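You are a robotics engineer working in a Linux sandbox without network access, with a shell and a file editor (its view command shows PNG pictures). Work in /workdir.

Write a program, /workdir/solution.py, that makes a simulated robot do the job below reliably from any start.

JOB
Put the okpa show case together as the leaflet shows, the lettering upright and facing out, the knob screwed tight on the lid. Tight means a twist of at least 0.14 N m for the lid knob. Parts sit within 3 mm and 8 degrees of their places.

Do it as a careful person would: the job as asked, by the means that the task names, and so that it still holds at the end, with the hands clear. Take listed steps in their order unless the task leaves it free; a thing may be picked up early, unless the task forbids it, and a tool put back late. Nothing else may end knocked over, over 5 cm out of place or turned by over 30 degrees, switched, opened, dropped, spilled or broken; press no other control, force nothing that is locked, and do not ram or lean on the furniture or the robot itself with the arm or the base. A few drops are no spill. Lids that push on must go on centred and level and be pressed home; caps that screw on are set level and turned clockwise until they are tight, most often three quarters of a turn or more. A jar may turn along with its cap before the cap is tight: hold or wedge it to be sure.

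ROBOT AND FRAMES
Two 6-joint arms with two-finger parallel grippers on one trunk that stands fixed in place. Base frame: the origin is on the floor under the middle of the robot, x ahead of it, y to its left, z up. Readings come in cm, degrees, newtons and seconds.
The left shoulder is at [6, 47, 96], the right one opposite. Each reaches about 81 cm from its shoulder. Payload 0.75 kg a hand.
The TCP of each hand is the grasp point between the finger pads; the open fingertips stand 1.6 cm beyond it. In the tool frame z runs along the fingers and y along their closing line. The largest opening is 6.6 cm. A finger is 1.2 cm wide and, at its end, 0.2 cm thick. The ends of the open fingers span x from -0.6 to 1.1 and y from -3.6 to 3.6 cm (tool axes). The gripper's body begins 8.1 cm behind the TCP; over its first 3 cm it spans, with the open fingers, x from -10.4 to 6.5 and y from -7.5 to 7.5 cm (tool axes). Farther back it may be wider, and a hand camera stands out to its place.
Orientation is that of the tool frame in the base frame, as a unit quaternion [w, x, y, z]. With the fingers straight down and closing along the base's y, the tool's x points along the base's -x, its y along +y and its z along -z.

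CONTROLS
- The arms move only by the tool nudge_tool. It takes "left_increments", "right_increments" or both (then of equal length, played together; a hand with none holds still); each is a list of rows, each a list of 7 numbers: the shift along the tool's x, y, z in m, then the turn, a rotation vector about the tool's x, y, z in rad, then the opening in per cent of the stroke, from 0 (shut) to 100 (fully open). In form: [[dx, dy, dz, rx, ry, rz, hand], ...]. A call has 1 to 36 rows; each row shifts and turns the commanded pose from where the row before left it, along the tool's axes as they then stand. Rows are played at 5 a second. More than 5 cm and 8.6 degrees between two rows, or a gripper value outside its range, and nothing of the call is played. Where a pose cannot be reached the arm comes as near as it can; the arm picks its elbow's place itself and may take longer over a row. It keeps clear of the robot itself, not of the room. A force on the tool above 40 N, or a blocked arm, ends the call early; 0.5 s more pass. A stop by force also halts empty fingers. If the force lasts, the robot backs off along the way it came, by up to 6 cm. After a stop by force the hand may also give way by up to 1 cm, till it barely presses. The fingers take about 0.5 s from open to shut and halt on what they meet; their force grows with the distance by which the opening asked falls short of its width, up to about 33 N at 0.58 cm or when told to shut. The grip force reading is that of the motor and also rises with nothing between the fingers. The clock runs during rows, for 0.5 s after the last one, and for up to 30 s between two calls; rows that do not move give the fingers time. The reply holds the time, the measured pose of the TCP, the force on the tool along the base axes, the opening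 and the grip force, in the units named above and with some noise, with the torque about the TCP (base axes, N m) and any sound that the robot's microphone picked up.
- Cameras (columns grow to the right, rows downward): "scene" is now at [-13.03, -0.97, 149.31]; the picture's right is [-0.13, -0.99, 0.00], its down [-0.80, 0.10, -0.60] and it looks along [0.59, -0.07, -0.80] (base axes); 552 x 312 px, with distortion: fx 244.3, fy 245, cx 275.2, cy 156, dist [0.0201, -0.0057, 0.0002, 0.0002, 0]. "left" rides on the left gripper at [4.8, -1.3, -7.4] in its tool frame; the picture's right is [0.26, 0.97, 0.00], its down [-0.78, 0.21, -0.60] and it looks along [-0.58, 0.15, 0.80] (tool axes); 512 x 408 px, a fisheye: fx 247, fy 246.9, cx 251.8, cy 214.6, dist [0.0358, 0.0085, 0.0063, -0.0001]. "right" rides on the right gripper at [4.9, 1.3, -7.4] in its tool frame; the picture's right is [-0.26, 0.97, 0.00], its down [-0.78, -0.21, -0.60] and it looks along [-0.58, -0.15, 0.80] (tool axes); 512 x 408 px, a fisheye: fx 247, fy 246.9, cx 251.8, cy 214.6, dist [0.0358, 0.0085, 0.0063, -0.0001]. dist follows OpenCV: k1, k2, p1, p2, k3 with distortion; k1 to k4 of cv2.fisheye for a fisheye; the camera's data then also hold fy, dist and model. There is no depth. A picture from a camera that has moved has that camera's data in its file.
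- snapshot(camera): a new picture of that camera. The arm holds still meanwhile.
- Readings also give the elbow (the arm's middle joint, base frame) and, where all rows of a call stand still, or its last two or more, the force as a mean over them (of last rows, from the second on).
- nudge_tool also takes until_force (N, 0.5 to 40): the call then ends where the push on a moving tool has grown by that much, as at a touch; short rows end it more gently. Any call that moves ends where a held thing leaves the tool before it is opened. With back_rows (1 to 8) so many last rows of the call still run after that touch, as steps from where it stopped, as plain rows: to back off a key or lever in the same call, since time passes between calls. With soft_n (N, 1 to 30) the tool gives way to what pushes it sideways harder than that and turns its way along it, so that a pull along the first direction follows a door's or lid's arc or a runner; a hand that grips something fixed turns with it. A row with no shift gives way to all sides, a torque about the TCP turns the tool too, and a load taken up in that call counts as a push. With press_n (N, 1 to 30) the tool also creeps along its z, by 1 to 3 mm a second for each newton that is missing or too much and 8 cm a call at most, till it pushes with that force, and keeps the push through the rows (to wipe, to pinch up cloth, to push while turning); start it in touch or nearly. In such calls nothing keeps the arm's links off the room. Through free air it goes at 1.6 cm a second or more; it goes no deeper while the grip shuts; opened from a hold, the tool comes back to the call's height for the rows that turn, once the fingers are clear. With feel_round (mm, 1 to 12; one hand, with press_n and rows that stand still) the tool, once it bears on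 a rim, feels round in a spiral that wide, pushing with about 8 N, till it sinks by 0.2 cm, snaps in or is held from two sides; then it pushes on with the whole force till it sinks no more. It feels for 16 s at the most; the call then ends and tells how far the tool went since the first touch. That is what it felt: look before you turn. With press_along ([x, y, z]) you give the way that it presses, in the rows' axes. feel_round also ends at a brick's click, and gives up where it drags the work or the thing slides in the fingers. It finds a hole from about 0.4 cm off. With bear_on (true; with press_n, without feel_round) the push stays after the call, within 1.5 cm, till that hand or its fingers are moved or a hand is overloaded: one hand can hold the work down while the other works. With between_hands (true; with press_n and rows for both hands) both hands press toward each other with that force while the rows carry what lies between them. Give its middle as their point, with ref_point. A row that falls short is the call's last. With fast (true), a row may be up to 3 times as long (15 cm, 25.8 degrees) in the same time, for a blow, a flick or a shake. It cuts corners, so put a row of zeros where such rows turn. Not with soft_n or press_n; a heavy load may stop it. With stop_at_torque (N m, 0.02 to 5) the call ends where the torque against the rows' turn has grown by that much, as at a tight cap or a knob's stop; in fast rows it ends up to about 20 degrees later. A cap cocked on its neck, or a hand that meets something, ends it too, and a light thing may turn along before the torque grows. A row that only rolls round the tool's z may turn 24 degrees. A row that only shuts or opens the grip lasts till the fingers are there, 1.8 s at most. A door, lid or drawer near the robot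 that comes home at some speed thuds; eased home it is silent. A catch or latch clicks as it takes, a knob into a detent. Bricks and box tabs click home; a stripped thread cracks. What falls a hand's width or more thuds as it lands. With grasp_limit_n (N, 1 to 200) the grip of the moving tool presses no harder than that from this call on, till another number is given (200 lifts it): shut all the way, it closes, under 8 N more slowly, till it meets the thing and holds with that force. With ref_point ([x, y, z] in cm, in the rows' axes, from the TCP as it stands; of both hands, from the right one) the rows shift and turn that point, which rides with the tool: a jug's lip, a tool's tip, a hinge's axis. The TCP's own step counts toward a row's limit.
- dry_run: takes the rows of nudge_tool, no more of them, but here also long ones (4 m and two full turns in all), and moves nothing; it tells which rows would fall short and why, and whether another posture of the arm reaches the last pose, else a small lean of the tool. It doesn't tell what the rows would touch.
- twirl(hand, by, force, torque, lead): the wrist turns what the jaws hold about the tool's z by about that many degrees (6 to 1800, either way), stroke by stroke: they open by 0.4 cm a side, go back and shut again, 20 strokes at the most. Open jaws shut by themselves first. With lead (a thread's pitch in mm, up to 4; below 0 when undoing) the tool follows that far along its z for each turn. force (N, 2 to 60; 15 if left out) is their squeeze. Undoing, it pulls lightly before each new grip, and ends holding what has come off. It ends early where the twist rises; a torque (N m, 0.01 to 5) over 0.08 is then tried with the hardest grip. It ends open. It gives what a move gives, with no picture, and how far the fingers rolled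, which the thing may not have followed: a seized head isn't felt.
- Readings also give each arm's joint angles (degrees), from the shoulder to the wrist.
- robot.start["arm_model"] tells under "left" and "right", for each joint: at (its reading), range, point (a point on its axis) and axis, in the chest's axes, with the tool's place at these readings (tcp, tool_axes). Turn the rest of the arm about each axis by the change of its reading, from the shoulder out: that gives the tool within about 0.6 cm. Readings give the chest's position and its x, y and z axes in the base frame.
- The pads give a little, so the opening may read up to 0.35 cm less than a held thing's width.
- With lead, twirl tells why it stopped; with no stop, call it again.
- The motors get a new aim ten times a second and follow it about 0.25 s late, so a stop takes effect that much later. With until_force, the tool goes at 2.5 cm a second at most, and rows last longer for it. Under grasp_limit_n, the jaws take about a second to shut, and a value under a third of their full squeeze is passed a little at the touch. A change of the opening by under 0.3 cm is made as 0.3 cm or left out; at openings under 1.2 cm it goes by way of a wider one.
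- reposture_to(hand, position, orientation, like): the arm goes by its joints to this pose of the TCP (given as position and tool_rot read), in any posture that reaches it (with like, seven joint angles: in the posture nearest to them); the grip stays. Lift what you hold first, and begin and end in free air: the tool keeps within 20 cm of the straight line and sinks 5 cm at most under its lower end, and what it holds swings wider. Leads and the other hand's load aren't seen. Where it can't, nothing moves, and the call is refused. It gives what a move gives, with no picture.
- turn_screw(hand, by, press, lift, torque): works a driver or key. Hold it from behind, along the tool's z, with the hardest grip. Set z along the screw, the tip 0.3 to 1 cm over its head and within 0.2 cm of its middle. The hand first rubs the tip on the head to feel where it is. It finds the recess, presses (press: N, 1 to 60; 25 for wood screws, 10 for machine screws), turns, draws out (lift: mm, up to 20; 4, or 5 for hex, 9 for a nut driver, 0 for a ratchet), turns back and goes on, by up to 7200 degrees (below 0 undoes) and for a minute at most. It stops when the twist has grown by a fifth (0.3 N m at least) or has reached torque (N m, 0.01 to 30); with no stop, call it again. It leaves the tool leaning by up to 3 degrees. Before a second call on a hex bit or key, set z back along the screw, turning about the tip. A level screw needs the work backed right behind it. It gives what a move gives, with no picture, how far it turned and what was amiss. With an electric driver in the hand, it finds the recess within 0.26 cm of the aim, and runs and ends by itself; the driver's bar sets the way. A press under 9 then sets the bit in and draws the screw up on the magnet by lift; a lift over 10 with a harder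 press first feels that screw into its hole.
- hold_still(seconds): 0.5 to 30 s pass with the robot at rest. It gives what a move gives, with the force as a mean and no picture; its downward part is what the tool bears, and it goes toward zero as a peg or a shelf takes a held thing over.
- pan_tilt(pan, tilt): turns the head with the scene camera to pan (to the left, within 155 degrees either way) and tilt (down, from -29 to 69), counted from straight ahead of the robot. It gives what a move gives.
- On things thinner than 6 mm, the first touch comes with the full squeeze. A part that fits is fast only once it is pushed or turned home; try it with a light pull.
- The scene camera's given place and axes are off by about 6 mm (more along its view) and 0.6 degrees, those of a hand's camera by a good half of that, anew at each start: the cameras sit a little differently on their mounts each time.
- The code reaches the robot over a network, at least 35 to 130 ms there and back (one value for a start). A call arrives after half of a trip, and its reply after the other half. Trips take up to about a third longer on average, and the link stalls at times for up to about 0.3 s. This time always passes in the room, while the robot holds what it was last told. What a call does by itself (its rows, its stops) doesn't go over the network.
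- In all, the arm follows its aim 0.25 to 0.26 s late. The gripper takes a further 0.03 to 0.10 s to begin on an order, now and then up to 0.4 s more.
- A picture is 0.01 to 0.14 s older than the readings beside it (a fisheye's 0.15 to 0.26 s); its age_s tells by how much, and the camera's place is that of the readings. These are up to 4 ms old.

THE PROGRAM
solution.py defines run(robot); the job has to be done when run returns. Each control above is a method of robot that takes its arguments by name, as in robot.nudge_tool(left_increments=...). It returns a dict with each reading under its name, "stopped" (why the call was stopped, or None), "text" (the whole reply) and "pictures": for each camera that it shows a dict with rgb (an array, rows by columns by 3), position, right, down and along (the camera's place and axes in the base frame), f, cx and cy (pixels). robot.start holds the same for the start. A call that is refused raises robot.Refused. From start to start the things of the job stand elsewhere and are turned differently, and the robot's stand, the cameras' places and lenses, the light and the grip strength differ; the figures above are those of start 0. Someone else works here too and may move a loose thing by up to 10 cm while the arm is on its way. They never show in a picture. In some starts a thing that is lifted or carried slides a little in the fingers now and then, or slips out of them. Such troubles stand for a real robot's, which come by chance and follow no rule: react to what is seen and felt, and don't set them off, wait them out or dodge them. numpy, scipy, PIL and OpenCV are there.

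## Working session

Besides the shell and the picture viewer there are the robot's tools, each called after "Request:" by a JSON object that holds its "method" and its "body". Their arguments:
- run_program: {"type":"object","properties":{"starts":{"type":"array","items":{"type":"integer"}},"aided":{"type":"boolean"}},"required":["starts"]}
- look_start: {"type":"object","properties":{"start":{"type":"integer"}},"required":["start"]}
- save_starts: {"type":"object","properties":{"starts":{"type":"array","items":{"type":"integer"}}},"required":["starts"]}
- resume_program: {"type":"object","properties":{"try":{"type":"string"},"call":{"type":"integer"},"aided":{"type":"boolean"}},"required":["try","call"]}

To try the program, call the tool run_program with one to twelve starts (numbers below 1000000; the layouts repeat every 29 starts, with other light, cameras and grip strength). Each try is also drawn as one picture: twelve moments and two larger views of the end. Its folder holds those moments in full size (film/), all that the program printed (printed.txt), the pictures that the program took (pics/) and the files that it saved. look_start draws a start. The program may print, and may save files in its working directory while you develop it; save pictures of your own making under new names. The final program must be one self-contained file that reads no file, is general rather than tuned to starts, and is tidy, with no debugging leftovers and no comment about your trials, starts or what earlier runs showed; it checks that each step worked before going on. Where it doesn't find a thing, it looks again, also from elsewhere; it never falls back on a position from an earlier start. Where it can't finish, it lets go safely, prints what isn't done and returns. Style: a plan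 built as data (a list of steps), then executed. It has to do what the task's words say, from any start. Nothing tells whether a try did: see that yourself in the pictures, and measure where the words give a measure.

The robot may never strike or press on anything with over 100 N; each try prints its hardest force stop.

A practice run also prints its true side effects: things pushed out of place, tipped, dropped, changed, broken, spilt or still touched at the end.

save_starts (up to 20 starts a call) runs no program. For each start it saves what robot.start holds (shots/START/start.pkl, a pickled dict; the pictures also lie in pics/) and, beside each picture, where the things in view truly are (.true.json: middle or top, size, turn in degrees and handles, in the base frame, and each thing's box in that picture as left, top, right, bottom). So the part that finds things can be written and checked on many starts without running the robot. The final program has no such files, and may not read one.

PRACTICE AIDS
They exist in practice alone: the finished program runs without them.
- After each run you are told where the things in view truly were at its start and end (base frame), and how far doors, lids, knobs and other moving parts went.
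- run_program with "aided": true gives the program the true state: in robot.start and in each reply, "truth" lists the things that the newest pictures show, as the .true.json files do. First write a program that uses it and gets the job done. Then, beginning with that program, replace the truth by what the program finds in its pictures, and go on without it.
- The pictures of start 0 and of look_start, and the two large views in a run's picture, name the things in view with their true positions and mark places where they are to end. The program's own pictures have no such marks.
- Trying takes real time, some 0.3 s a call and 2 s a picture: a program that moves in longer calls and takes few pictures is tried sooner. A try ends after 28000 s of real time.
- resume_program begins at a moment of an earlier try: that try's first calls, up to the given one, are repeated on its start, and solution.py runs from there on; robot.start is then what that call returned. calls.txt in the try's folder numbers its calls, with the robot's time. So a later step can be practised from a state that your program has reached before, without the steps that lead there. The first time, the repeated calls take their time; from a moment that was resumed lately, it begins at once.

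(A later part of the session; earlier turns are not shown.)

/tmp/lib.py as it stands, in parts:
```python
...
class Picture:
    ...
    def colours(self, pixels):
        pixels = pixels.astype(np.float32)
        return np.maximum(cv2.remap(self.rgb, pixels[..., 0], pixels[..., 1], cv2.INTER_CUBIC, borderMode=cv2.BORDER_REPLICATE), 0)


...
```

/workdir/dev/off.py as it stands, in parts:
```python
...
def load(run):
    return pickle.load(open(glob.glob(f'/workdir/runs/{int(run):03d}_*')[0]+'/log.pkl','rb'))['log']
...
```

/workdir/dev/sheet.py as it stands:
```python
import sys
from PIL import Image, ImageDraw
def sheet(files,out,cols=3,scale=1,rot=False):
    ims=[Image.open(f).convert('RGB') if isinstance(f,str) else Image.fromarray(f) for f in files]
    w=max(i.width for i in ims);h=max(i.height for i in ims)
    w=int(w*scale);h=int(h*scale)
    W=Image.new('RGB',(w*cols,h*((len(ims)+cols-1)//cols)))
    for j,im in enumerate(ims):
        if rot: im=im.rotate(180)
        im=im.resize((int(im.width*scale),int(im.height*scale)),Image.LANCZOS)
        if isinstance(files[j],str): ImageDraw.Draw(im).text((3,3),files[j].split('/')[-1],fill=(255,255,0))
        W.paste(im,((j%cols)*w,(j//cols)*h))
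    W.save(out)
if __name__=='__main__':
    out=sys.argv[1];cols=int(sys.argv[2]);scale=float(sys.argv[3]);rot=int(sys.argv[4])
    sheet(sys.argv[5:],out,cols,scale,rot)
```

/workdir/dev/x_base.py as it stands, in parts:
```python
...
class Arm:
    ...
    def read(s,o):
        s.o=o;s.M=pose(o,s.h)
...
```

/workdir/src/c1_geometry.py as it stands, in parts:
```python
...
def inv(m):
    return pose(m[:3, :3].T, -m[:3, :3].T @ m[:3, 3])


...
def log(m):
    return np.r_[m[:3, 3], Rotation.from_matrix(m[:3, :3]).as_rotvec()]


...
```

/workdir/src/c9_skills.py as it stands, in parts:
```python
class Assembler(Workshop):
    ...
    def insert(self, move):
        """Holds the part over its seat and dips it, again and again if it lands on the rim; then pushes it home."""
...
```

```bash
cd /workdir; grep -v "see \|in hand moved\| line \|at grasp" runs/011_start2/printed.txt | cut -c1-200 | head -70; sed -n '/^lettered/,/^top frame/p' runs/011_start2/printed.txt | grep -v " see .*board" | cut -c1-160 | head -50
```

```text
plinth [35.59  5.   74.14  0.    0.   89.38] [36.08  4.84 74.19  0.01 -0.   89.39]
CHECKPOINT 26
post          cost 1.1 seat [-11.5  -8. ] | l tilt 40 at [ 0.   0.  13.5] c0.0 c0.0 d0
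  dip 0 [-0.41 -0.22  2.1  -0.38  0.76  0.16] 0.12 [-0.6  2.   4.9]
  dip 1 [-0.02 -0.09  1.32 -0.13  0.42  0.28] -0.67 [-0.4  0.8  1.4]
  down -0.9 [-0.39 -0.17  0.08 -0.21  0.99  0.27] [-3.5  5.   6.2]
  left [-0.03 -0.03  0.03 -0.04 -0.03  0.27] [0.03 0.02 0.02 0.12 0.15 0.36]
  truth [{'name': 'corner post', 'centre': [43.9, -6.8, 82.3], 'yaw': 89.0, 'tilt': 0, 'foot_top_z': [74.6, 90.1]}] [44.   -6.77 74.52 -0.05 -0.02 89.66]
CHECKPOINT 61
post          cost 0.1 seat [-11.5   8. ] | l tilt 10 at [ 0.  0. 11.] c0.0 c0.1 d0
  dip 0 [ 0.05 -0.02  1.07 -0.02  0.06  0.1 ] -0.93 [ 0.4 -0.9  0.6]
  down -0.9 [ 0.03 -0.15  0.02 -0.28 -0.15  0.03] [-0.1  0.2 11.6]
  left [ 0.01  0.02 -0.21 -0.1   0.13  0.64] [0.04 0.03 0.02 0.14 0.21 0.45]
  truth [{'name': 'corner post', 'centre': [27.9, -6.6, 82.3], 'yaw': 0.0, 'tilt': 0, 'foot_top_z': [74.6, 90.1]}] [28.06 -6.57 74.36 -0.13  0.14  0.15]
CHECKPOINT 87
post          cost 0.0 seat [11.5 -8. ] | l tilt 0 at [ 0.  0. 11.] c0.0 c0.0 d0
  dip 0 [-0.04  0.08  0.94  0.02  0.06 -0.25] -1.05 [ 1.3 -1.2  1.1]
  down -0.9 [-0.23  0.42  0.05  0.82  0.59 -0.06] [-1.4  0.8 15.9]
  left [ 0.02 -0.02  0.05  0.04  0.05  0.55] [0.03 0.03 0.02 0.14 0.11 0.4 ]
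  truth [{'name': 'corner post', 'centre': [44.2, 16.2, 82.3], 'yaw': 179.0, 'tilt': 0, 'foot_top_z': [74.6, 90.1]}] [  44.25   16.34   74.59    0.07    0.05 -179.93]
CHECKPOINT 113
post          cost 0.0 seat [11.5  8. ] | l tilt 0 at [ 0.  0. 11.] c0.0 c0.0 d0
  dip 0 [-0.01 -0.03  0.95 -0.01 -0.17 -0.08] -1.05 [0.4 0.2 0.7]
  down -0.9 [ 0.11  0.11  0.06  0.4  -0.25 -0.07] [-3.3  5.1 20. ]
  left [ 0.02 -0.03  0.04 -0.04 -0.16 -0.25] [0.02 0.04 0.03 0.19 0.1  0.4 ]
  truth [{'name': 'corner post', 'centre': [28.2, 16.4, 82.3], 'yaw': -91.0, 'tilt': 0, 'foot_top_z': [74.6, 90.1]}] [ 28.22  16.43  74.6   -0.04  -0.2  -90.7 ]
CHECKPOINT 139
short pane    cost 6.9 seat [11.5  0. ] | r tilt 20^ at [ 4.5  0.  11.3] c1.6 => l tilt 40 at [-1.5  0.  11.3] c0.9 drop 1 via [ 30.  -9. -60.]
  dip 0 [-0.2  -0.12 12.59 -0.14 -0.02 -0.18] -0.91 [ 0.9 -0.1  1.3]
  down 11 [-0.16 -0.08 11.11 -0.17 -0.09 -0.15] [ 0.1 -0.6  1.2]
  down 8 [-0.23 -0.1   8.08 -0.34  0.08 -0.34] [-1.2 -0.7  0.3]
  down 4.5 [-0.03  0.01  4.5  -0.14 -0.17  0.2 ] [ 0.7 -0.6  1.1]
  down 1.5 [-0.07 -0.14  1.62 -0.12  0.06 -0.44] [ 0.2 -0.2  0.3]
  down 0.09999999999999998 [-0.03 -0.15  0.17 -0.22  0.08 -0.48] [ 0.4 -0.5  2.1]
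  left [-0.   -0.02  0.15  0.2  -0.14 -0.24] [0.1  0.04 0.02 0.22 0.28 0.18]
  truth [{'name': 'short pane', 'centre': [36.1, 16.3, 82.9], 'yaw': -1.0, 'tilt': 0, 'foot_top_z': [76.6, 89.2]}] [36.26 16.37 76.65  0.16 -0.13 -0.7 ]
CHECKPOINT 180
short pane    cost 1.3 seat [-11.5   0. ] | r tilt 0 at [ 0.   0.  11.3] c1.3 c0.0 d0
  dip 0 [-0.07 -0.07 12.38  0.02  0.04  0.02] -1.12 [4.4 6.2 0.7]
  down 11 [-0.03 -0.07 11.16  0.14 -0.07 -0.03] [2.5 2.9 0.3]
  down 8 [ 0.03  0.03  8.14  0.25 -0.18 -0.02] [0.1 0.4 0.4]
  down 4.5 [ 0.06  0.11  4.55  0.02 -0.19  0.1 ] [0.2 0.4 0.5]
  down 1.5 [ 0.05  0.07  1.63  0.24 -0.2   0.13] [-0.6 -0.5  1.1]
  down -0.9 [ 0.03  0.19 -0.02  0.45 -0.21 -0.03] [-1.2 -1.3  9.3]
  left [-0.02 -0.06  0.02 -0.    0.31 -0.01] [0.06 0.03 0.02 0.13 0.29 0.15]
  truth [{'name': 'short pane', 'centre': [35.9, -6.7, 82.9], 'yaw': -1.0, 'tilt': 0, 'foot_top_z': [76.6, 89.2]}] [36.02 -6.63 76.54 -0.04  0.32 -0.57]
CHECKPOINT 210
plain pane    cost 1.7 seat [ 0. -8.] | r tilt 40^ at [ 3.   0.  11.3] c0.0 c0.0 d0
  dip 0 [ 0.05  0.06 12.9  -0.    0.05  0.18] -0.59 [-0.5  0.5 -0.7]
  down 11 [ 0.22  0.08 11.01 -0.17 -0.37  0.  ] [0.7 0.1 0.4]
  down 8 [-0.03  0.01  7.92 -0.01 -0.15  0.16] [0.1 0.  0.4]
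  down 4.5 [-0.06 -0.01  4.54 -0.08 -0.07  0.34] [ 0.  -0.2 -0.6]
  down 1.5 [-0.06 -0.06  1.56 -0.13  0.01  0.18] [-0.1 -1.   0.8]
  down -0.9 [-0.29  0.22 -0.01  0.12  0.49  0.03] [-1.1 -2.7  6.3]
  left [ 0.06  0.12 -0.04  0.14  0.11  0.28] [0.06 0.02 0.02 0.13 0.17 0.12]
  truth [{'name': 'long plain pane', 'centre': [44.1, 4.9, 82.9], 'yaw': -91.0, 'tilt': 0, 'foot_top_z': [76.6, 89.2]}] [ 44.29   4.76  76.49   0.14   0.06 -90.23]
CHECKPOINT 240
lettered pane cost 0.2 seat [0. 8.] | r tilt 20 at [ 0.   0.  11.3] c0.0 c0.0 d0
  dip 0 [ 0.02  0.04 12.45 -0.08  0.05 -0.15] -1.04 [ 3.5  5.5 -0.6]
  down 11 [-0.23  0.07 11.67  0.22  0.87 -0.34] [2.3 3.4 3.5]
  down 8 [-0.23  0.09  8.89  0.3   0.85 -0.28] [ 0.5 -3.1  3.9]
  down 4.5 [ 0.03  0.19  4.84  0.2   0.23 -0.1 ] [-1.2 -5.3  3.7]
  down 1.5 [-0.59  0.78  3.82  1.05  2.03 -0.16] [ -1.5 -10.4  18.6]
  down -0.9 [-1.56  1.63  3.79  2.14  4.49 -0.49] [ -3.2 -17.6  27.5]
  left [ 0.    0.03 -0.96  0.17  0.32  0.91] [0.1  0.08 0.05 0.36 0.41 0.28]
  truth [{'name': 'lettered pane', 'centre': [35.3, 5.9, 76.8], 'yaw': -92.0, 'tilt': 90, 'foot_top_z': [76.7, 77.0]}] [ 28.14   5.71  75.57   0.17   0.28 -90.98]
CHECKPOINT 269
top frame     cost 0.4 seat [0. 0.] | l tilt 0 at [-0.3  8.   1.9] c0.4 c0.0 d0
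  dip 0 [-0.1  -0.08  0.42 -0.29  0.49 -0.12] -0.34 [-1.   1.5  6.9]
  dip 1 [-0.48 -0.13  0.96 -0.62  1.35 -0.16] 0.42 [ 0.4 -1.3 11.6]
lettered pane cost 0.2 seat [0. 8.] | r tilt 20 at [ 0.   0.  11.3] c0.0 c0.0 d0
   see 242 right camera top frame 1.00 9 False
   see 242 right camera lettered pane 0.39 41 False
   see 244 right camera top frame 0.88 7 False
   see 244 right camera lettered pane 0.43 46 False
  at grasp [ 0.1   0.04  0.07  0.02  0.1  -0.03] [0.2  0.15 0.11 0.51 0.14 0.49]
  in hand moved [-0.09 -0.06 -0.59 -0.41  0.76  0.  ] [0.2  0.03 0.13 0.17 0.88 0.28] 0.22
   see 253 left camera lettered pane 0.33 27 False
  in hand moved [ 0.   -0.   -0.05 -0.09 -1.13  0.13] [0.22 0.03 0.13 0.15 0.76 0.27] 0.22
  in hand moved [-0.35  0.02  0.02  0.   -0.84 -0.14] [0.07 0.02 0.06 0.1  0.3  0.23] 0.22
   line [ 0.27  0.1  13.85  0.03 -0.28 -0.27]
   line [ 0.01  0.03 14.2  -0.04  0.12 -0.17]
  dip 0 [ 0.02  0.04 12.45 -0.08  0.05 -0.15] -1.04 [ 3.5  5.5 -0.6]
  down 11 [-0.23  0.07 11.67  0.22  0.87 -0.34] [2.3 3.4 3.5]
  down 8 [-0.23  0.09  8.89  0.3   0.85 -0.28] [ 0.5 -3.1  3.9]
  down 4.5 [ 0.03  0.19  4.84  0.2   0.23 -0.1 ] [-1.2 -5.3  3.7]
  down 1.5 [-0.59  0.78  3.82  1.05  2.03 -0.16] [ -1.5 -10.4  18.6]
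  down -0.9 [-1.56  1.63  3.79  2.14  4.49 -0.49] [ -3.2 -17.6  27.5]
  left [ 0.    0.03 -0.96  0.17  0.32  0.91] [0.1  0.08 0.05 0.36 0.41 0.28]
  truth [{'name': 'lettered pane', 'centre': [35.3, 5.9, 76.8], 'yaw': -92.0, 'tilt': 90, 'foot_top_z': [76.7, 77.0]}] [ 28.14   5.71  75.57   0.17   0.28 -90.9
CHECKPOINT 269
top frame     cost 0.4 seat [0. 0.] | l tilt 0 at [-0.3  8.   1.9] c0.4 c0.0 d0
```

View /workdir/runs/011_start1/film.png

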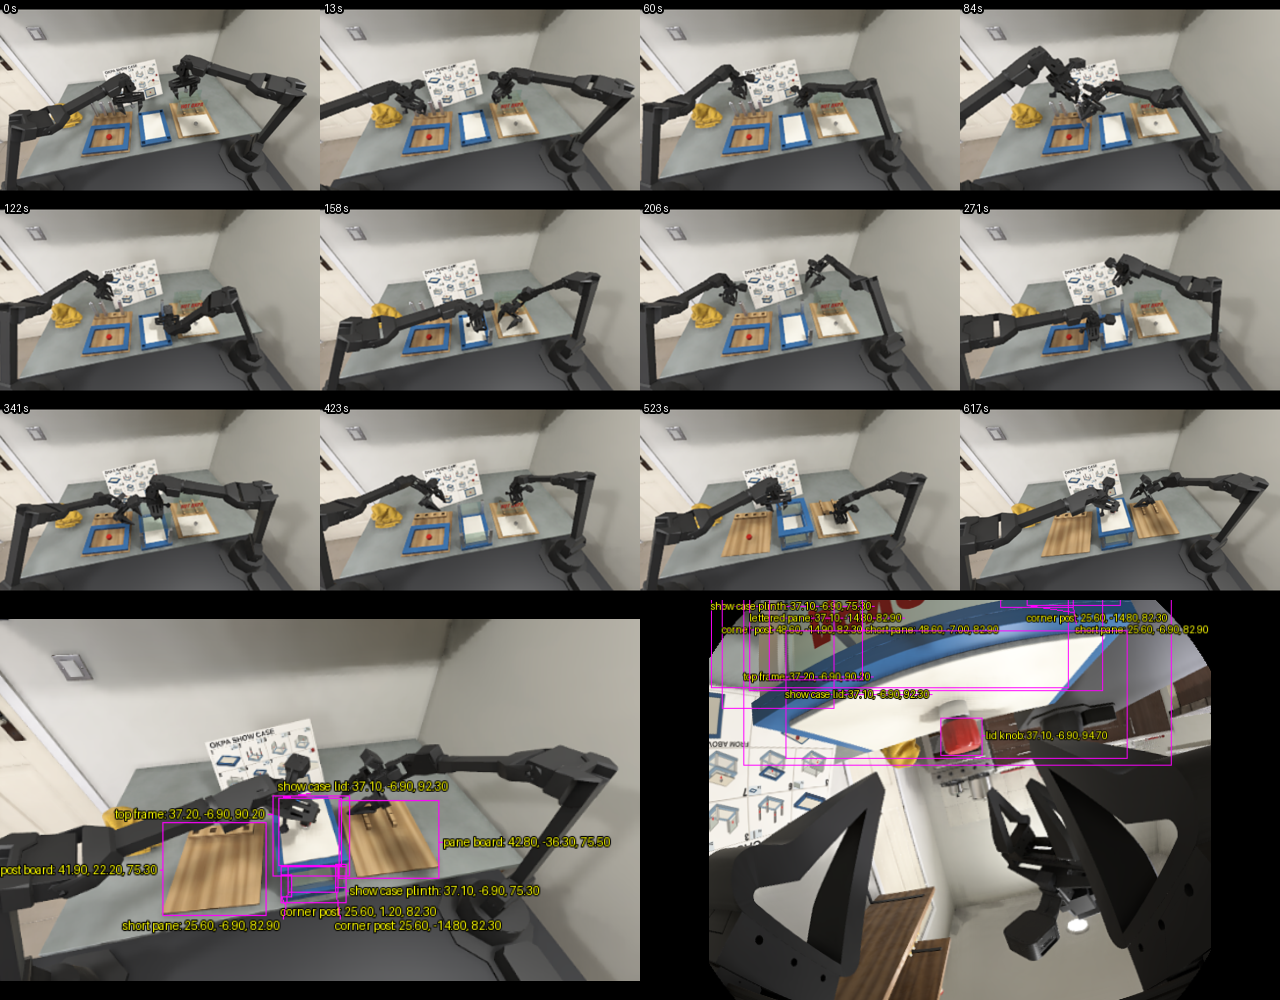

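```bash
cd /workdir; python3 dev/lv.py runs/011_start2 3 1 | tr ')' '\n' | awk -F'[(,]' '$3>238 && $3<270 {printf "%s%s ", $3,$4}'; python3 dev/lv.py runs/011_start2 3 0.85 -o 244 248 252 253 255 256
```

```text
239 'l' 240 'r' 242 'r' 244 'r' 248 'r' 252 'r' 253 'l' 255 'r' 256 'l' 268 'l' 269 'r' 
```

View /workdir/pics/a.png

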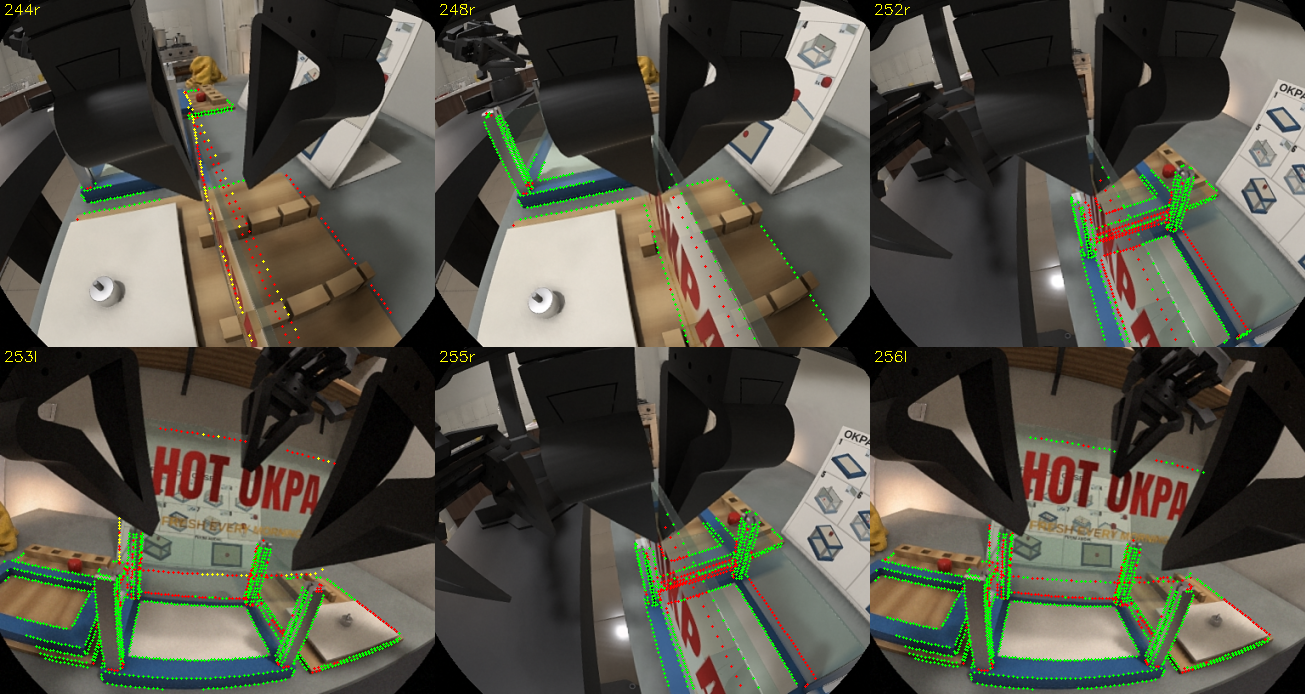

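```bash
cd /workdir; cat > dev/c7.py <<'E'
import sys;sys.path.insert(0,'/workdir/dev')
from off import *
import glob
for run in ('011_start1','011_start2','011_start13'):
    D=pickle.load(open(f'runs/{run}/log.pkl','rb'));log=D['log'];I=[];O=[]
    for n,c,t,uv,f,good in D['seen']:
        if 'pane' in t and 'board' not in t and good and f.mean()>.7:
            pic=Picture(log[n][2]['pictures'][log[n][1]['camera']]);d=np.diff(uv,axis=0);L=np.linalg.norm(d,axis=1)
            ok=(L<14)&(L>2)&f[1:];p=uv[1:][ok];nr=(d[ok]/L[ok,None])[:,::-1]*[1,-1]
            if len(p)<5 or np.linalg.svd(uv-uv.mean(0))[1][1]/len(uv)**.5<20: continue
            nr*=np.sign(((uv.mean(0)-p)*nr).sum(1))[:,None]
            col=lambda ks:np.stack([pic.colours((p+nr*k)[None])[0] for k in ks])
            a,b=col((4,5,6,7)),col((-4,-5,-6,-7));sm=(a.std(0).max(1)<4)&(b.std(0).max(1)<4)
            I.append(a.mean(0)[sm]);O.append(b.mean(0)[sm])
    I=np.vstack(I);O=np.vstack(O);print(run,len(I))
    for lo,hi in((0,35),(35,60),(60,90),(90,120),(120,160),(160,200),(200,256)):
        s=(O.mean(1)>=lo)&(O.mean(1)<hi)
        if s.sum()>5: d=(I-O)[s];print('  ',lo,s.sum(),np.median(O[s],0).round(),np.median(d,0).round(1),'q',np.percentile(d[:,1]-d[:,0],[20,50,80]).round(1),np.percentile(d[:,1],[20,80]).round(1))
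E
python3 dev/c7.py; python3 dev/lv.py runs/011_start2 2 1.2 253:120,60,440,330 248:200,150,500,400
```

```text
011_start1 661
   0 36 [32. 31. 28.] [27.8 30.  28.4] q [0.7 2.6 3.8] [25.5 42.4]
   35 43 [42. 39. 36.] [22.6 23.8 21.2] q [0.8 3.3 5.4] [12.  27.3]
   60 48 [91. 85. 66.] [ 8.  12.9 10.1] q [-7.5  3.6 11.5] [ 7.3 25.2]
   90 112 [116. 104.  96.] [ 8.4 10.   3.7] q [-6.7  0.1 10.3] [-0.4 21.7]
   120 237 [156. 147. 134.] [-17.6  -7.7 -11.7] q [ 6.3 11.7 13.3] [-15.8   0.1]
   160 122 [189. 179. 164.] [-32.3 -17.8 -20.8] q [13.2 15.1 16.2] [-23.1 -11.9]
   200 63 [224. 215. 200.] [-39.  -21.  -26.3] q [16.6 17.7 18.4] [-24.6 -15.6]
011_start2 756
   0 84 [27. 23. 20.] [21.4 22.5 21.2] q [0.8 2.4 4.5] [18.8 31.6]
   35 68 [52. 45. 39.] [13.9 23.  23.9] q [-0.3  7.3 12. ] [-3.1 66.1]
   60 122 [71. 79. 78.] [6.5 7.1 1.1] q [-16.8   1.7   8.9] [-6.  16.8]
   90 104 [114. 109.  98.] [-2.9  6.1  4. ] q [-1.1  9.1 11.4] [-5.9 22.7]
   120 260 [152. 142. 128.] [-23.9 -10.6 -13.7] q [11.8 13.7 15.2] [-14.3  -6.1]
   160 101 [186. 171. 157.] [-35.4 -19.5 -22.8] q [14.1 15.6 17.2] [-24.8  -9.7]
   200 17 [224. 207. 188.] [15.2 15.2 16.2] q [1.6 2.3 4.9] [-2.1 19.1]
011_start13 872
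   0 38 [25. 24. 21.] [30.5 35.1 31.9] q [2.3 3.1 6. ] [14.6 57.3]
   35 38 [61. 51. 41.] [17.7 27.3 26.8] q [ 4.5  8.8 12.1] [20.7 33.5]
   60 166 [81. 81. 77.] [-4.  5. -0.] q [0.7 6.2 9.4] [-2.3 24.9]
   90 136 [107. 104.  98.] [25.7 10.7  5.7] q [-20.9  -2.   11.9] [ 5.8 33.4]
   120 341 [150. 145. 131.] [-21.3  -8.8 -11.8] q [ 6.2 12.1 13.9] [-14.3   3.5]
   160 100 [180. 176. 160.] [-32.9 -19.9 -22.5] q [11.6 13.7 15.4] [-24.8 -11.3]
   200 53 [223. 220. 204.] [-33.7 -17.7 -25.3] q [14.5 16.4 17.8] [-23.8 -15.3]
```

View /workdir/pics/a.png

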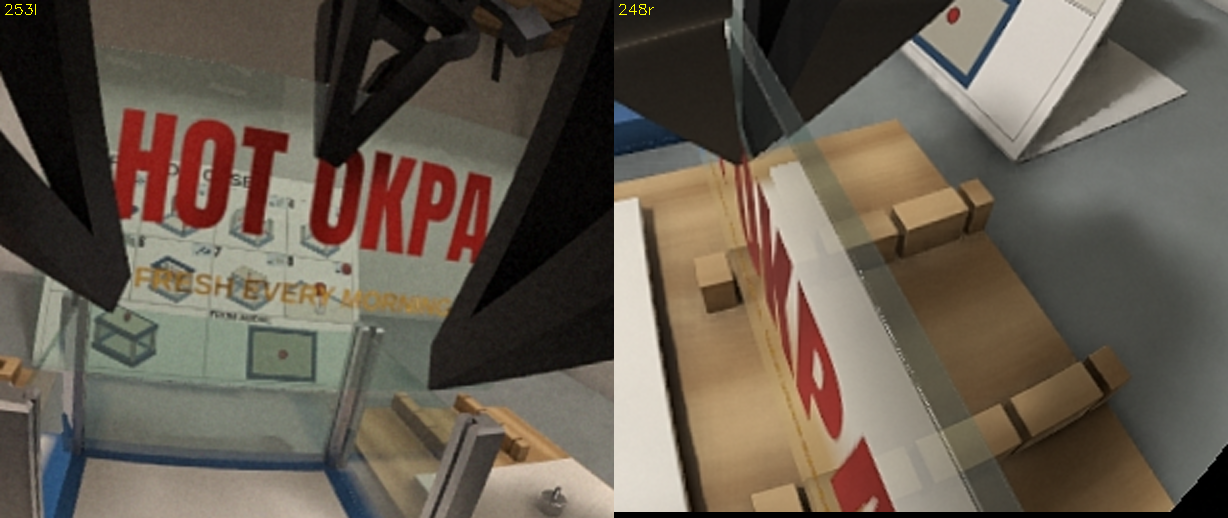

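```bash
cd /workdir; cat > dev/calls.py <<'E'
import sys,pickle,glob,numpy as np
run=glob.glob(f'/workdir/runs/{int(sys.argv[1]):03d}_*{sys.argv[2]}')[0];log=pickle.load(open(run+'/log.pkl','rb'))['log']
for i in range(int(sys.argv[3]),min(int(sys.argv[4])+1,len(log))):
    n,k,o=log[i]
    if n=='snapshot': print(i,'snap',k['camera']);continue
    s=f"{i} {n[:6]} t{o['t']:.0f} "
    for a in('left','right'):
        m=len(k.get(a+'_increments',[]))
        if m or k.get('hand')==a: s+=f"{a[0]}{m} p{np.round(o[a+'_position'],1).tolist()} f{o[a+'_contact_force']} tq{o[a+'_ft_torque']} o{o[a+'_opening']} g{o[a+'_gripper_force']} "
    print(s,[l[:150] for l in o['text'].split('\n') if not l.startswith(('t:','left_','right_','chest','head')) and 'allow a turn' not in l] or '')
E
python3 dev/calls.py 11 start12 28 50 | grep -v snap | cut -c1-260; for s in 1 2 13; do echo $s; grep "in hand moved" runs/011_start$s/printed.txt | awk '{print $NF}' | tr '\n' ' '; grep '!!' runs/011_start$s/printed.txt | cut -c1-150; done
```

```text
29 nudge_ t61 l6 p[53.5, 14.5, 83.9] f[-2.7, 2.8, 1.2] tq[-0.02, -0.01, 0.06] o3.8 g0.1  
31 nudge_ t62 l5 p[56.2, 14.4, 83.1] f[-2.7, 1.6, 1.4] tq[-0.09, -0.01, 0.04] o3.8 g0.0  
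32 nudge_ t64 l2 p[56.3, 14.3, 83.1] f[-2.5, 3.0, 1.6] tq[-0.03, 0.05, -0.03] o1.93 g32.8  
33 nudge_ t66 l7 p[56.3, 14.4, 85.5] f[2.2, -2.5, -3.5] tq[0.02, -0.05, 0.04] o1.93 g33.1  
35 nudge_ t69 r12 p[29.3, -40.3, 105.5] f[-0.7, 0.5, -2.0] tq[-0.01, -0.06, 0.0] o0.0 g25.8  
36 nudge_ t77 l35 p[30.7, -8.1, 101.9] f[-4.2, 3.9, -0.9] tq[0.07, 0.0, 0.03] o1.93 g32.9  
38 nudge_ t80 r13 p[29.4, -10.4, 112.5] f[-1.9, -2.2, -2.4] tq[-0.07, -0.02, 0.01] o3.8 g0.1  
40 nudge_ t82 r5 p[29.4, -10.4, 109.4] f[2.7, 3.3, 2.0] tq[-0.05, 0.0, 0.02] o3.8 g0.0  
42 nudge_ t84 r5 p[29.6, -10.0, 106.1] f[0.3, -0.2, 2.1] tq[-0.02, 0.01, 0.01] o3.8 g0.1  
43 nudge_ t85 r2 p[29.6, -10.0, 106.1] f[-0.8, -2.4, -1.6] tq[-0.04, 0.02, 0.03] o3.8 g0.1  
44 nudge_ t86 r2 p[29.7, -9.8, 106.5] f[-1.8, -2.3, -1.4] tq[0.05, -0.01, 0.04] o3.8 g0.0  
45 nudge_ t87 r2 p[29.9, -10.0, 106.6] f[-0.7, -3.6, 0.3] tq[-0.01, 0.01, 0.07] o1.93 g32.8  
46 nudge_ t88 l2 p[30.7, -8.2, 102.0] f[-1.4, 1.6, 0.4] tq[0.05, -0.04, -0.06] o3.82 g0.0  
47 nudge_ t90 l8 p[33.9, -2.5, 104.7] f[4.0, -3.5, 0.6] tq[0.0, 0.04, 0.07] o3.82 g0.0  
50 nudge_ t94 r31 p[35.1, -16.4, 104.0] f[-1.0, -1.4, -1.1] tq[0.0, -0.05, 0.01] o0.0 g26.0  ['heard: thud', 'stopped in row 11 (right hand): the held thing left the tool; the commanded pose is now the measured one']
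1
1.95 1.95 1.91 1.91 1.91 1.91 1.91 1.91 1.91 1.91 1.91 1.91 1.91 1.91 0.2 0.2 0.2 0.2 0.2 0.2 0.23 0.23 0.23 0.23 0.23 0.23 2.96 2.96 2.96 2.96 2.5 2.5 2.5 3.16 3.16 3.16 3.16 3.16 2
1.93 1.93 1.93 1.93 1.93 1.93 1.93 1.93 1.93 1.93 1.9 1.9 1.9 0.22 0.22 0.22 0.22 0.22 0.22 0.22 0.22 0.22 0.22 0.22 0.22 0.22 0.22 2.97 2.97 2.97 2.97 2.97 2.97 2.97 2.97 2.49 2.49 2.49 3.28 3.28 3.28 13
1.94 1.94 1.94 1.93 1.93 1.93 1.93 1.93 1.93 1.92 1.92 1.92 0.2 0.2 0.2 0.2 0.2 0.2 0.2 0.2 0.22 0.22 0.22 0.22 0.22 0.22 2.98 2.98 2.98 2.5 2.5 2.5 3.3 3.3 3.3 3.3 
```

```bash
cd /workdir; for s in 2 1 13; do sed -n '/^top frame/,/^lid/p' runs/011_start$s/printed.txt | grep -v " see .*board\|line\|CHECK" | cut -c1-130 | head -24; done; python3 dev/lv.py runs/011_start1 4 0.62 315:180,120,340,280 319:180,110,340,270 324:170,130,330,290 345:170,130,330,290; cp pics/a.png pics/b.png;  python3 dev/lv.py runs/011_start1 4 0.62 -o 315:180,120,340,280 319:180,110,340,270 324:170,130,330,290 345:170,130,330,290; python3 -c "
import cv2,numpy as np;cv2.imwrite('pics/a.png',np.vstack([cv2.imread('pics/b.png'),cv2.imread('pics/a.png')]))"
```

```text
top frame     cost 0.4 seat [0. 0.] | l tilt 0 at [-0.3  8.   1.9] c0.4 c0.0 d0
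  at grasp [ 0.05  0.13  0.02 -0.22  0.1   0.1 ] [0.08 0.06 0.07 0.15 0.1  0.23]
  in hand moved [ 0.12 -0.03 -0.01  0.24 -0.14  0.  ] [0.08 0.01 0.06 0.09 0.15 0.2 ] 2.97
   see 284 right camera post 0.43 72 False
  in hand moved [-0.01  0.01  0.04 -0.18 -0.25  0.14] [0.05 0.01 0.05 0.07 0.09 0.2 ] 2.97
   see 287 right camera post 0.21 35 False
  in hand moved [-0.01  0.   -0.01  0.05  0.07 -0.04] [0.05 0.01 0.05 0.07 0.1  0.2 ] 2.97
  dip 0 [-0.1  -0.08  0.42 -0.29  0.49 -0.12] -0.34 [-1.   1.5  6.9]
   see 293 right camera post 0.20 34 False
  in hand moved [-0.01 -0.    0.01 -0.22 -0.5  -0.05] [0.05 0.01 0.05 0.07 0.1  0.2 ] 2.97
  dip 1 [-0.48 -0.13  0.96 -0.62  1.35 -0.16] 0.42 [ 0.4 -1.3 11.6]
   see 298 right camera post 0.22 37 False
  in hand moved [ 0.07 -0.01 -0.01 -0.37 -2.98 -0.13] [0.05 0.01 0.05 0.07 0.09 0.2 ] 2.97
  dip 2 [ 0.03  0.17  0.41 -0.18  0.31 -0.09] -0.40 [-0.2  1.7  3.1]
   see 304 right camera post 0.23 39 False
  in hand moved [ 0.03 -0.   -0.01  0.02 -0.21  0.01] [0.06 0.01 0.05 0.07 0.1  0.2 ] 2.97
  dip 3 [-0.26 -0.03  0.44 -0.49  0.55 -0.04] -0.28 [-0.9  0.5  9.7]
   see 311 right camera post 0.28 47 False
  in hand moved [-0.02 -0.    0.01 -0.24 -0.54  0.03] [0.06 0.01 0.05 0.07 0.09 0.2 ] 2.97
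  dip 4 [-0.19 -0.16  0.87 -0.61  1.21  0.04] 0.30 [ 0.1 -0.9 11.5]
   see 316 right camera post 0.42 51 False
   see 316 right camera post 0.22 37 False
  in hand moved [-0.01 -0.    0.01 -0.25  1.27 -0.01] [0.05 0.01 0.05 0.08 0.1  0.2 ] 2.97
  dip 5 [-0.09  0.03  0.38 -0.06  0.33 -0.17] -0.45 [-1.5  2.3  7.5]
top frame     cost 0.7 seat [0. 0.] | l tilt 10 at [-0.1 -8.   2. ] c0.5 c0.0 d0
  at grasp [0.04 0.01 0.06 0.13 0.14 0.09] [0.08 0.07 0.06 0.15 0.16 0.35]
  in hand moved [ 0.06 -0.02 -0.   -0.29 -0.22  0.09] [0.09 0.01 0.05 0.11 0.14 0.21] 2.96
   see 268 right camera plinth 0.31 41 False
  in hand moved [-0.02  0.02  0.04  0.2  -0.13  0.02] [0.05 0.01 0.04 0.07 0.09 0.21] 2.96
   see 271 right camera plinth 0.30 40 False
  in hand moved [-0.01 -0.    0.01 -0.02  0.03  0.03] [0.04 0.01 0.04 0.07 0.08 0.2 ] 2.96
  dip 0 [-0.1  -0.08  0.38  0.42  0.24  0.15] -0.42 [-1.  -0.1 -0.9]
   see 277 right camera plinth 0.31 41 False
  in hand moved [ 0.06 -0.   -0.03 -0.04 -0.03 -0.  ] [0.04 0.01 0.04 0.07 0.08 0.2 ] 2.96
  dip 1 [ 0.02 -0.04  0.23  0.3   0.22 -0.08] -0.59 [-0.5  0.6 -0.8]
  down -0.9 [-0.19  0.14  0.21  0.76  0.66 -0.12] [-0.4 -0.6  7.8]
   see 285 right camera plinth 0.30 41 False
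  left [ 0.02 -0.03  0.14 -0.04  0.09  0.3 ] [0.03 0.02 0.01 0.06 0.06 0.2 ]
  truth [{'name': 'top frame', 'centre': [37.1, -6.8, 90.2], 'yaw': 180.0, 'tilt': 0, 'foot_top_z': [89.3, 91.1]}] [ 37.01  -6.9  
lid           cost 0.0 seat [0. 0.] | r tilt 0 at [0.2 0.  3.1] c0.0 c0.0 d0
top frame     cost 0.4 seat [0. 0.] | l tilt 0 at [0.3 8.  1.9] c0.4 c0.0 d0
  at grasp [ 0.12 -0.01  0.02  0.31  0.13 -0.13] [0.1  0.06 0.07 0.15 0.09 0.24]
  in hand moved [ 0.1   0.01  0.1  -0.62  0.68 -0.19] [0.12 0.01 0.06 1.29 0.26 0.21] 2.98
  in hand moved [-0.13  0.02  0.02  1.17 -0.87  0.47] [0.06 0.01 0.06 0.16 0.12 0.21] 2.98
  in hand moved [ 0.04 -0.01 -0.05 -0.25  0.1  -0.46] [0.06 0.01 0.05 0.15 0.11 0.2 ] 2.98
  dip 0 [-0.02 -0.01  0.12 -0.02  0.01 -0.04] -0.78 [0.5 1.3 0.8]
  down -0.9 [-0.25 -0.13  0.2  -0.43  0.74  0.04] [-0.6 -0.5 12.5]
  left [-0.02 -0.04  0.09 -0.06  0.13  0.01] [0.03 0.03 0.02 0.1  0.08 0.18]
  truth [{'name': 'top frame', 'centre': [35.5, 5.0, 90.2], 'yaw': 90.0, 'tilt': 0, 'foot_top_z': [89.3, 91.1]}] [35.66  5.12 89.1
lid           cost 0.3 seat [0. 0.] | r tilt 20 at [-0.2  0.   3.3] c0.0 c0.0 d0
```

View /workdir/pics/a.png

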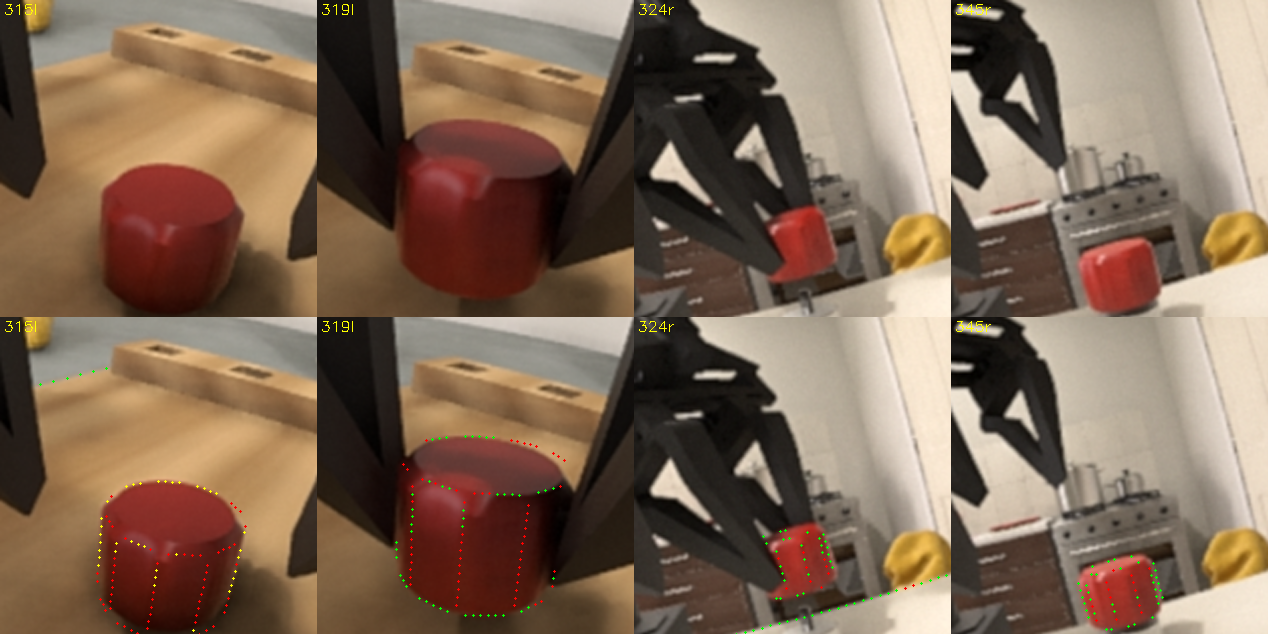

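```bash
cd /workdir; cat > dev/replay.py <<'E'
"""replay.py RUNDIR : exact offline replay of a run, recording every match -> /tmp/rec_RUN.pkl"""
import sys,pickle,os,io,contextlib,numpy as np
run=sys.argv[1];log=pickle.load(open(f'/workdir/runs/{run}/log.pkl','rb'))['log']
os.makedirs('/tmp/rp'+run,exist_ok=True);os.chdir('/tmp/rp'+run)
G={'__name__':'sol'};import types;m=types.ModuleType('sol');sys.modules['sol']=m;G=m.__dict__
exec(compile(open(f'/workdir/runs/{run}/solution.py').read(),'solution.py','exec'),G)
class R:
    Refused=RuntimeError;start=log[0][2];i=0
    def __getattr__(s,n):
        def f(**k):
            s.i+=1;assert log[s.i][0]==n,(s.i,n,log[s.i][0]);return log[s.i][2]
        return f
r=R();rec=[];orig=G['match'];W=G['World'];om=W.measure;cur={}
def measure(self,picture,camera,thing,*a,**k):
    cur.update(cam=camera.name,thing=thing.name,parent=thing.parent.name,pose=thing.pose,campose=camera.pose);return om(self,picture,camera,thing,*a,**k)
def match(picture,shape,guess,cov,solids):
    o=orig(picture,shape,guess,cov,solids)
    rec.append(dict(cur,n=r.i,guess=guess,cov=cov,solids=solids,res=None if o is None else (o.camera,o.share,o.count,o.information)));return o
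W.measure=measure;G['match']=match
with contextlib.redirect_stdout(io.StringIO()) as out: G['run'](r)
print(run,r.i,len(log)-1,out.getvalue()[-200:]);pickle.dump(rec,open(f'/tmp/rec_{run}.pkl','wb'))
E
export OMP_NUM_THREADS=1 OPENBLAS_NUM_THREADS=1; time (python3 dev/replay.py 011_start1 & python3 dev/replay.py 011_start2; wait)
```

```text
011_start2 377 377 0. 0.] [0.1 0.1 0.3 1.  1.  1. ]
  truth [{'name': 'lid knob', 'centre': [32.9, 3.4, 93.3], 'yaw': 137.0, 'tilt': 90, 'foot_top_z': [91.7, 94.9]}] [36.    5.66 93.41 -1.9  -0.72 88.16]
CHECKPOINT 377

011_start1 346 346 ] [0.06 0.07 0.02 0.59 0.65 0.91]
  truth [{'name': 'lid knob', 'centre': [37.1, -6.9, 94.7], 'yaw': 37.0, 'tilt': 0, 'foot_top_z': [93.5, 95.9]}] [37.1  -6.95 93.37 -0.79  0.41 36.52]
CHECKPOINT 346

real	1m31.860s
user	2m50.914s
sys	0m2.702s
```

```bash
cd /workdir; cat > dev/d1.py <<'E'
import sys;sys.path.insert(0,'/workdir/dev')
from off import *
for run in sys.argv[1:]:
    rec=pickle.load(open(f'/tmp/rec_{run}.pkl','rb'));S={}
    for r in rec:
        if r['res'] is None: continue
        c=log_(inv(r['guess'])@r['res'][0]) if 0 else lib.log(inv(r['guess'])@r['res'][0]);m=c@np.linalg.solve(r['cov'],c)
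        S.setdefault(r['thing'],[]).append((r['n'],m,r['res'][1],r['res'][2]))
    for t,v in S.items():
        v=np.array(v);g=(v[:,2]>=.45)&(v[:,3]>=10)
        print(run,t,len(v),'good',g.sum(),'share',np.percentile(v[:,2],[10,50,90]),'maha',np.percentile(v[g,1],[50,90,100]).round(1),'big at',v[g&(v[:,1]>25),0].astype(int).tolist())
E
python3 dev/d1.py 011_start1 011_start2
```

```text
011_start1 plinth 90 good 78 share [0.36 0.91 0.99] maha [ 0.3  1.3 10.4] big at []
011_start1 top frame 75 good 75 share [0.84 0.97 1.  ] maha [0.6 2.1 9.8] big at []
011_start1 post board 66 good 59 share [0.52 0.93 1.  ] maha [0.3 1.1 3.3] big at []
011_start1 pane board 91 good 84 share [0.5  0.87 1.  ] maha [ 0.3  1.6 15.4] big at []
011_start1 post 100 good 100 share [0.75 0.88 0.99] maha [0.9 4.4 9.8] big at []
011_start1 short pane 18 good 17 share [0.73 0.93 0.97] maha [0.5 1.  7. ] big at []
011_start1 plain pane 9 good 9 share [0.77 0.9  0.95] maha [ 0.9  5.4 13.2] big at []
011_start1 lettered pane 9 good 9 share [0.68 0.92 0.97] maha [1.3 3.9 6.5] big at []
011_start1 lid 17 good 16 share [0.52 0.84 1.  ] maha [ 0.7  5.5 18.3] big at []
011_start1 knob 13 good 7 share [0.37 0.45 0.75] maha [3.3 5.5 7.4] big at []
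011_start2 plinth 101 good 98 share [0.65 0.89 0.99] maha [ 0.5  3.3 25.1] big at [10]
011_start2 top frame 96 good 94 share [0.78 0.93 1.  ] maha [ 0.8  3.2 25.7] big at [325]
011_start2 post board 87 good 70 share [0.41 0.9  1.  ] maha [0.2 0.9 9. ] big at []
011_start2 pane board 89 good 79 share [0.48 0.8  1.  ] maha [ 0.6  2.7 13.2] big at []
011_start2 post 125 good 117 share [0.64 0.88 0.98] maha [ 0.6  3.4 17.4] big at []
011_start2 short pane 23 good 23 share [0.8  0.9  0.97] maha [0.5 2.9 3.9] big at []
011_start2 plain pane 9 good 8 share [0.48 0.9  0.95] maha [1.1 2.7 4.1] big at []
011_start2 lettered pane 9 good 6 share [0.38 0.55 0.73] maha [ 3.7 10.3 12.4] big at []
011_start2 lid 13 good 13 share [0.48 0.7  0.81] maha [ 1.1  9.3 12.4] big at []
011_start2 knob 9 good 6 share [0.26 0.53 0.6 ] maha [ 2.   8.6 11.2] big at []
```

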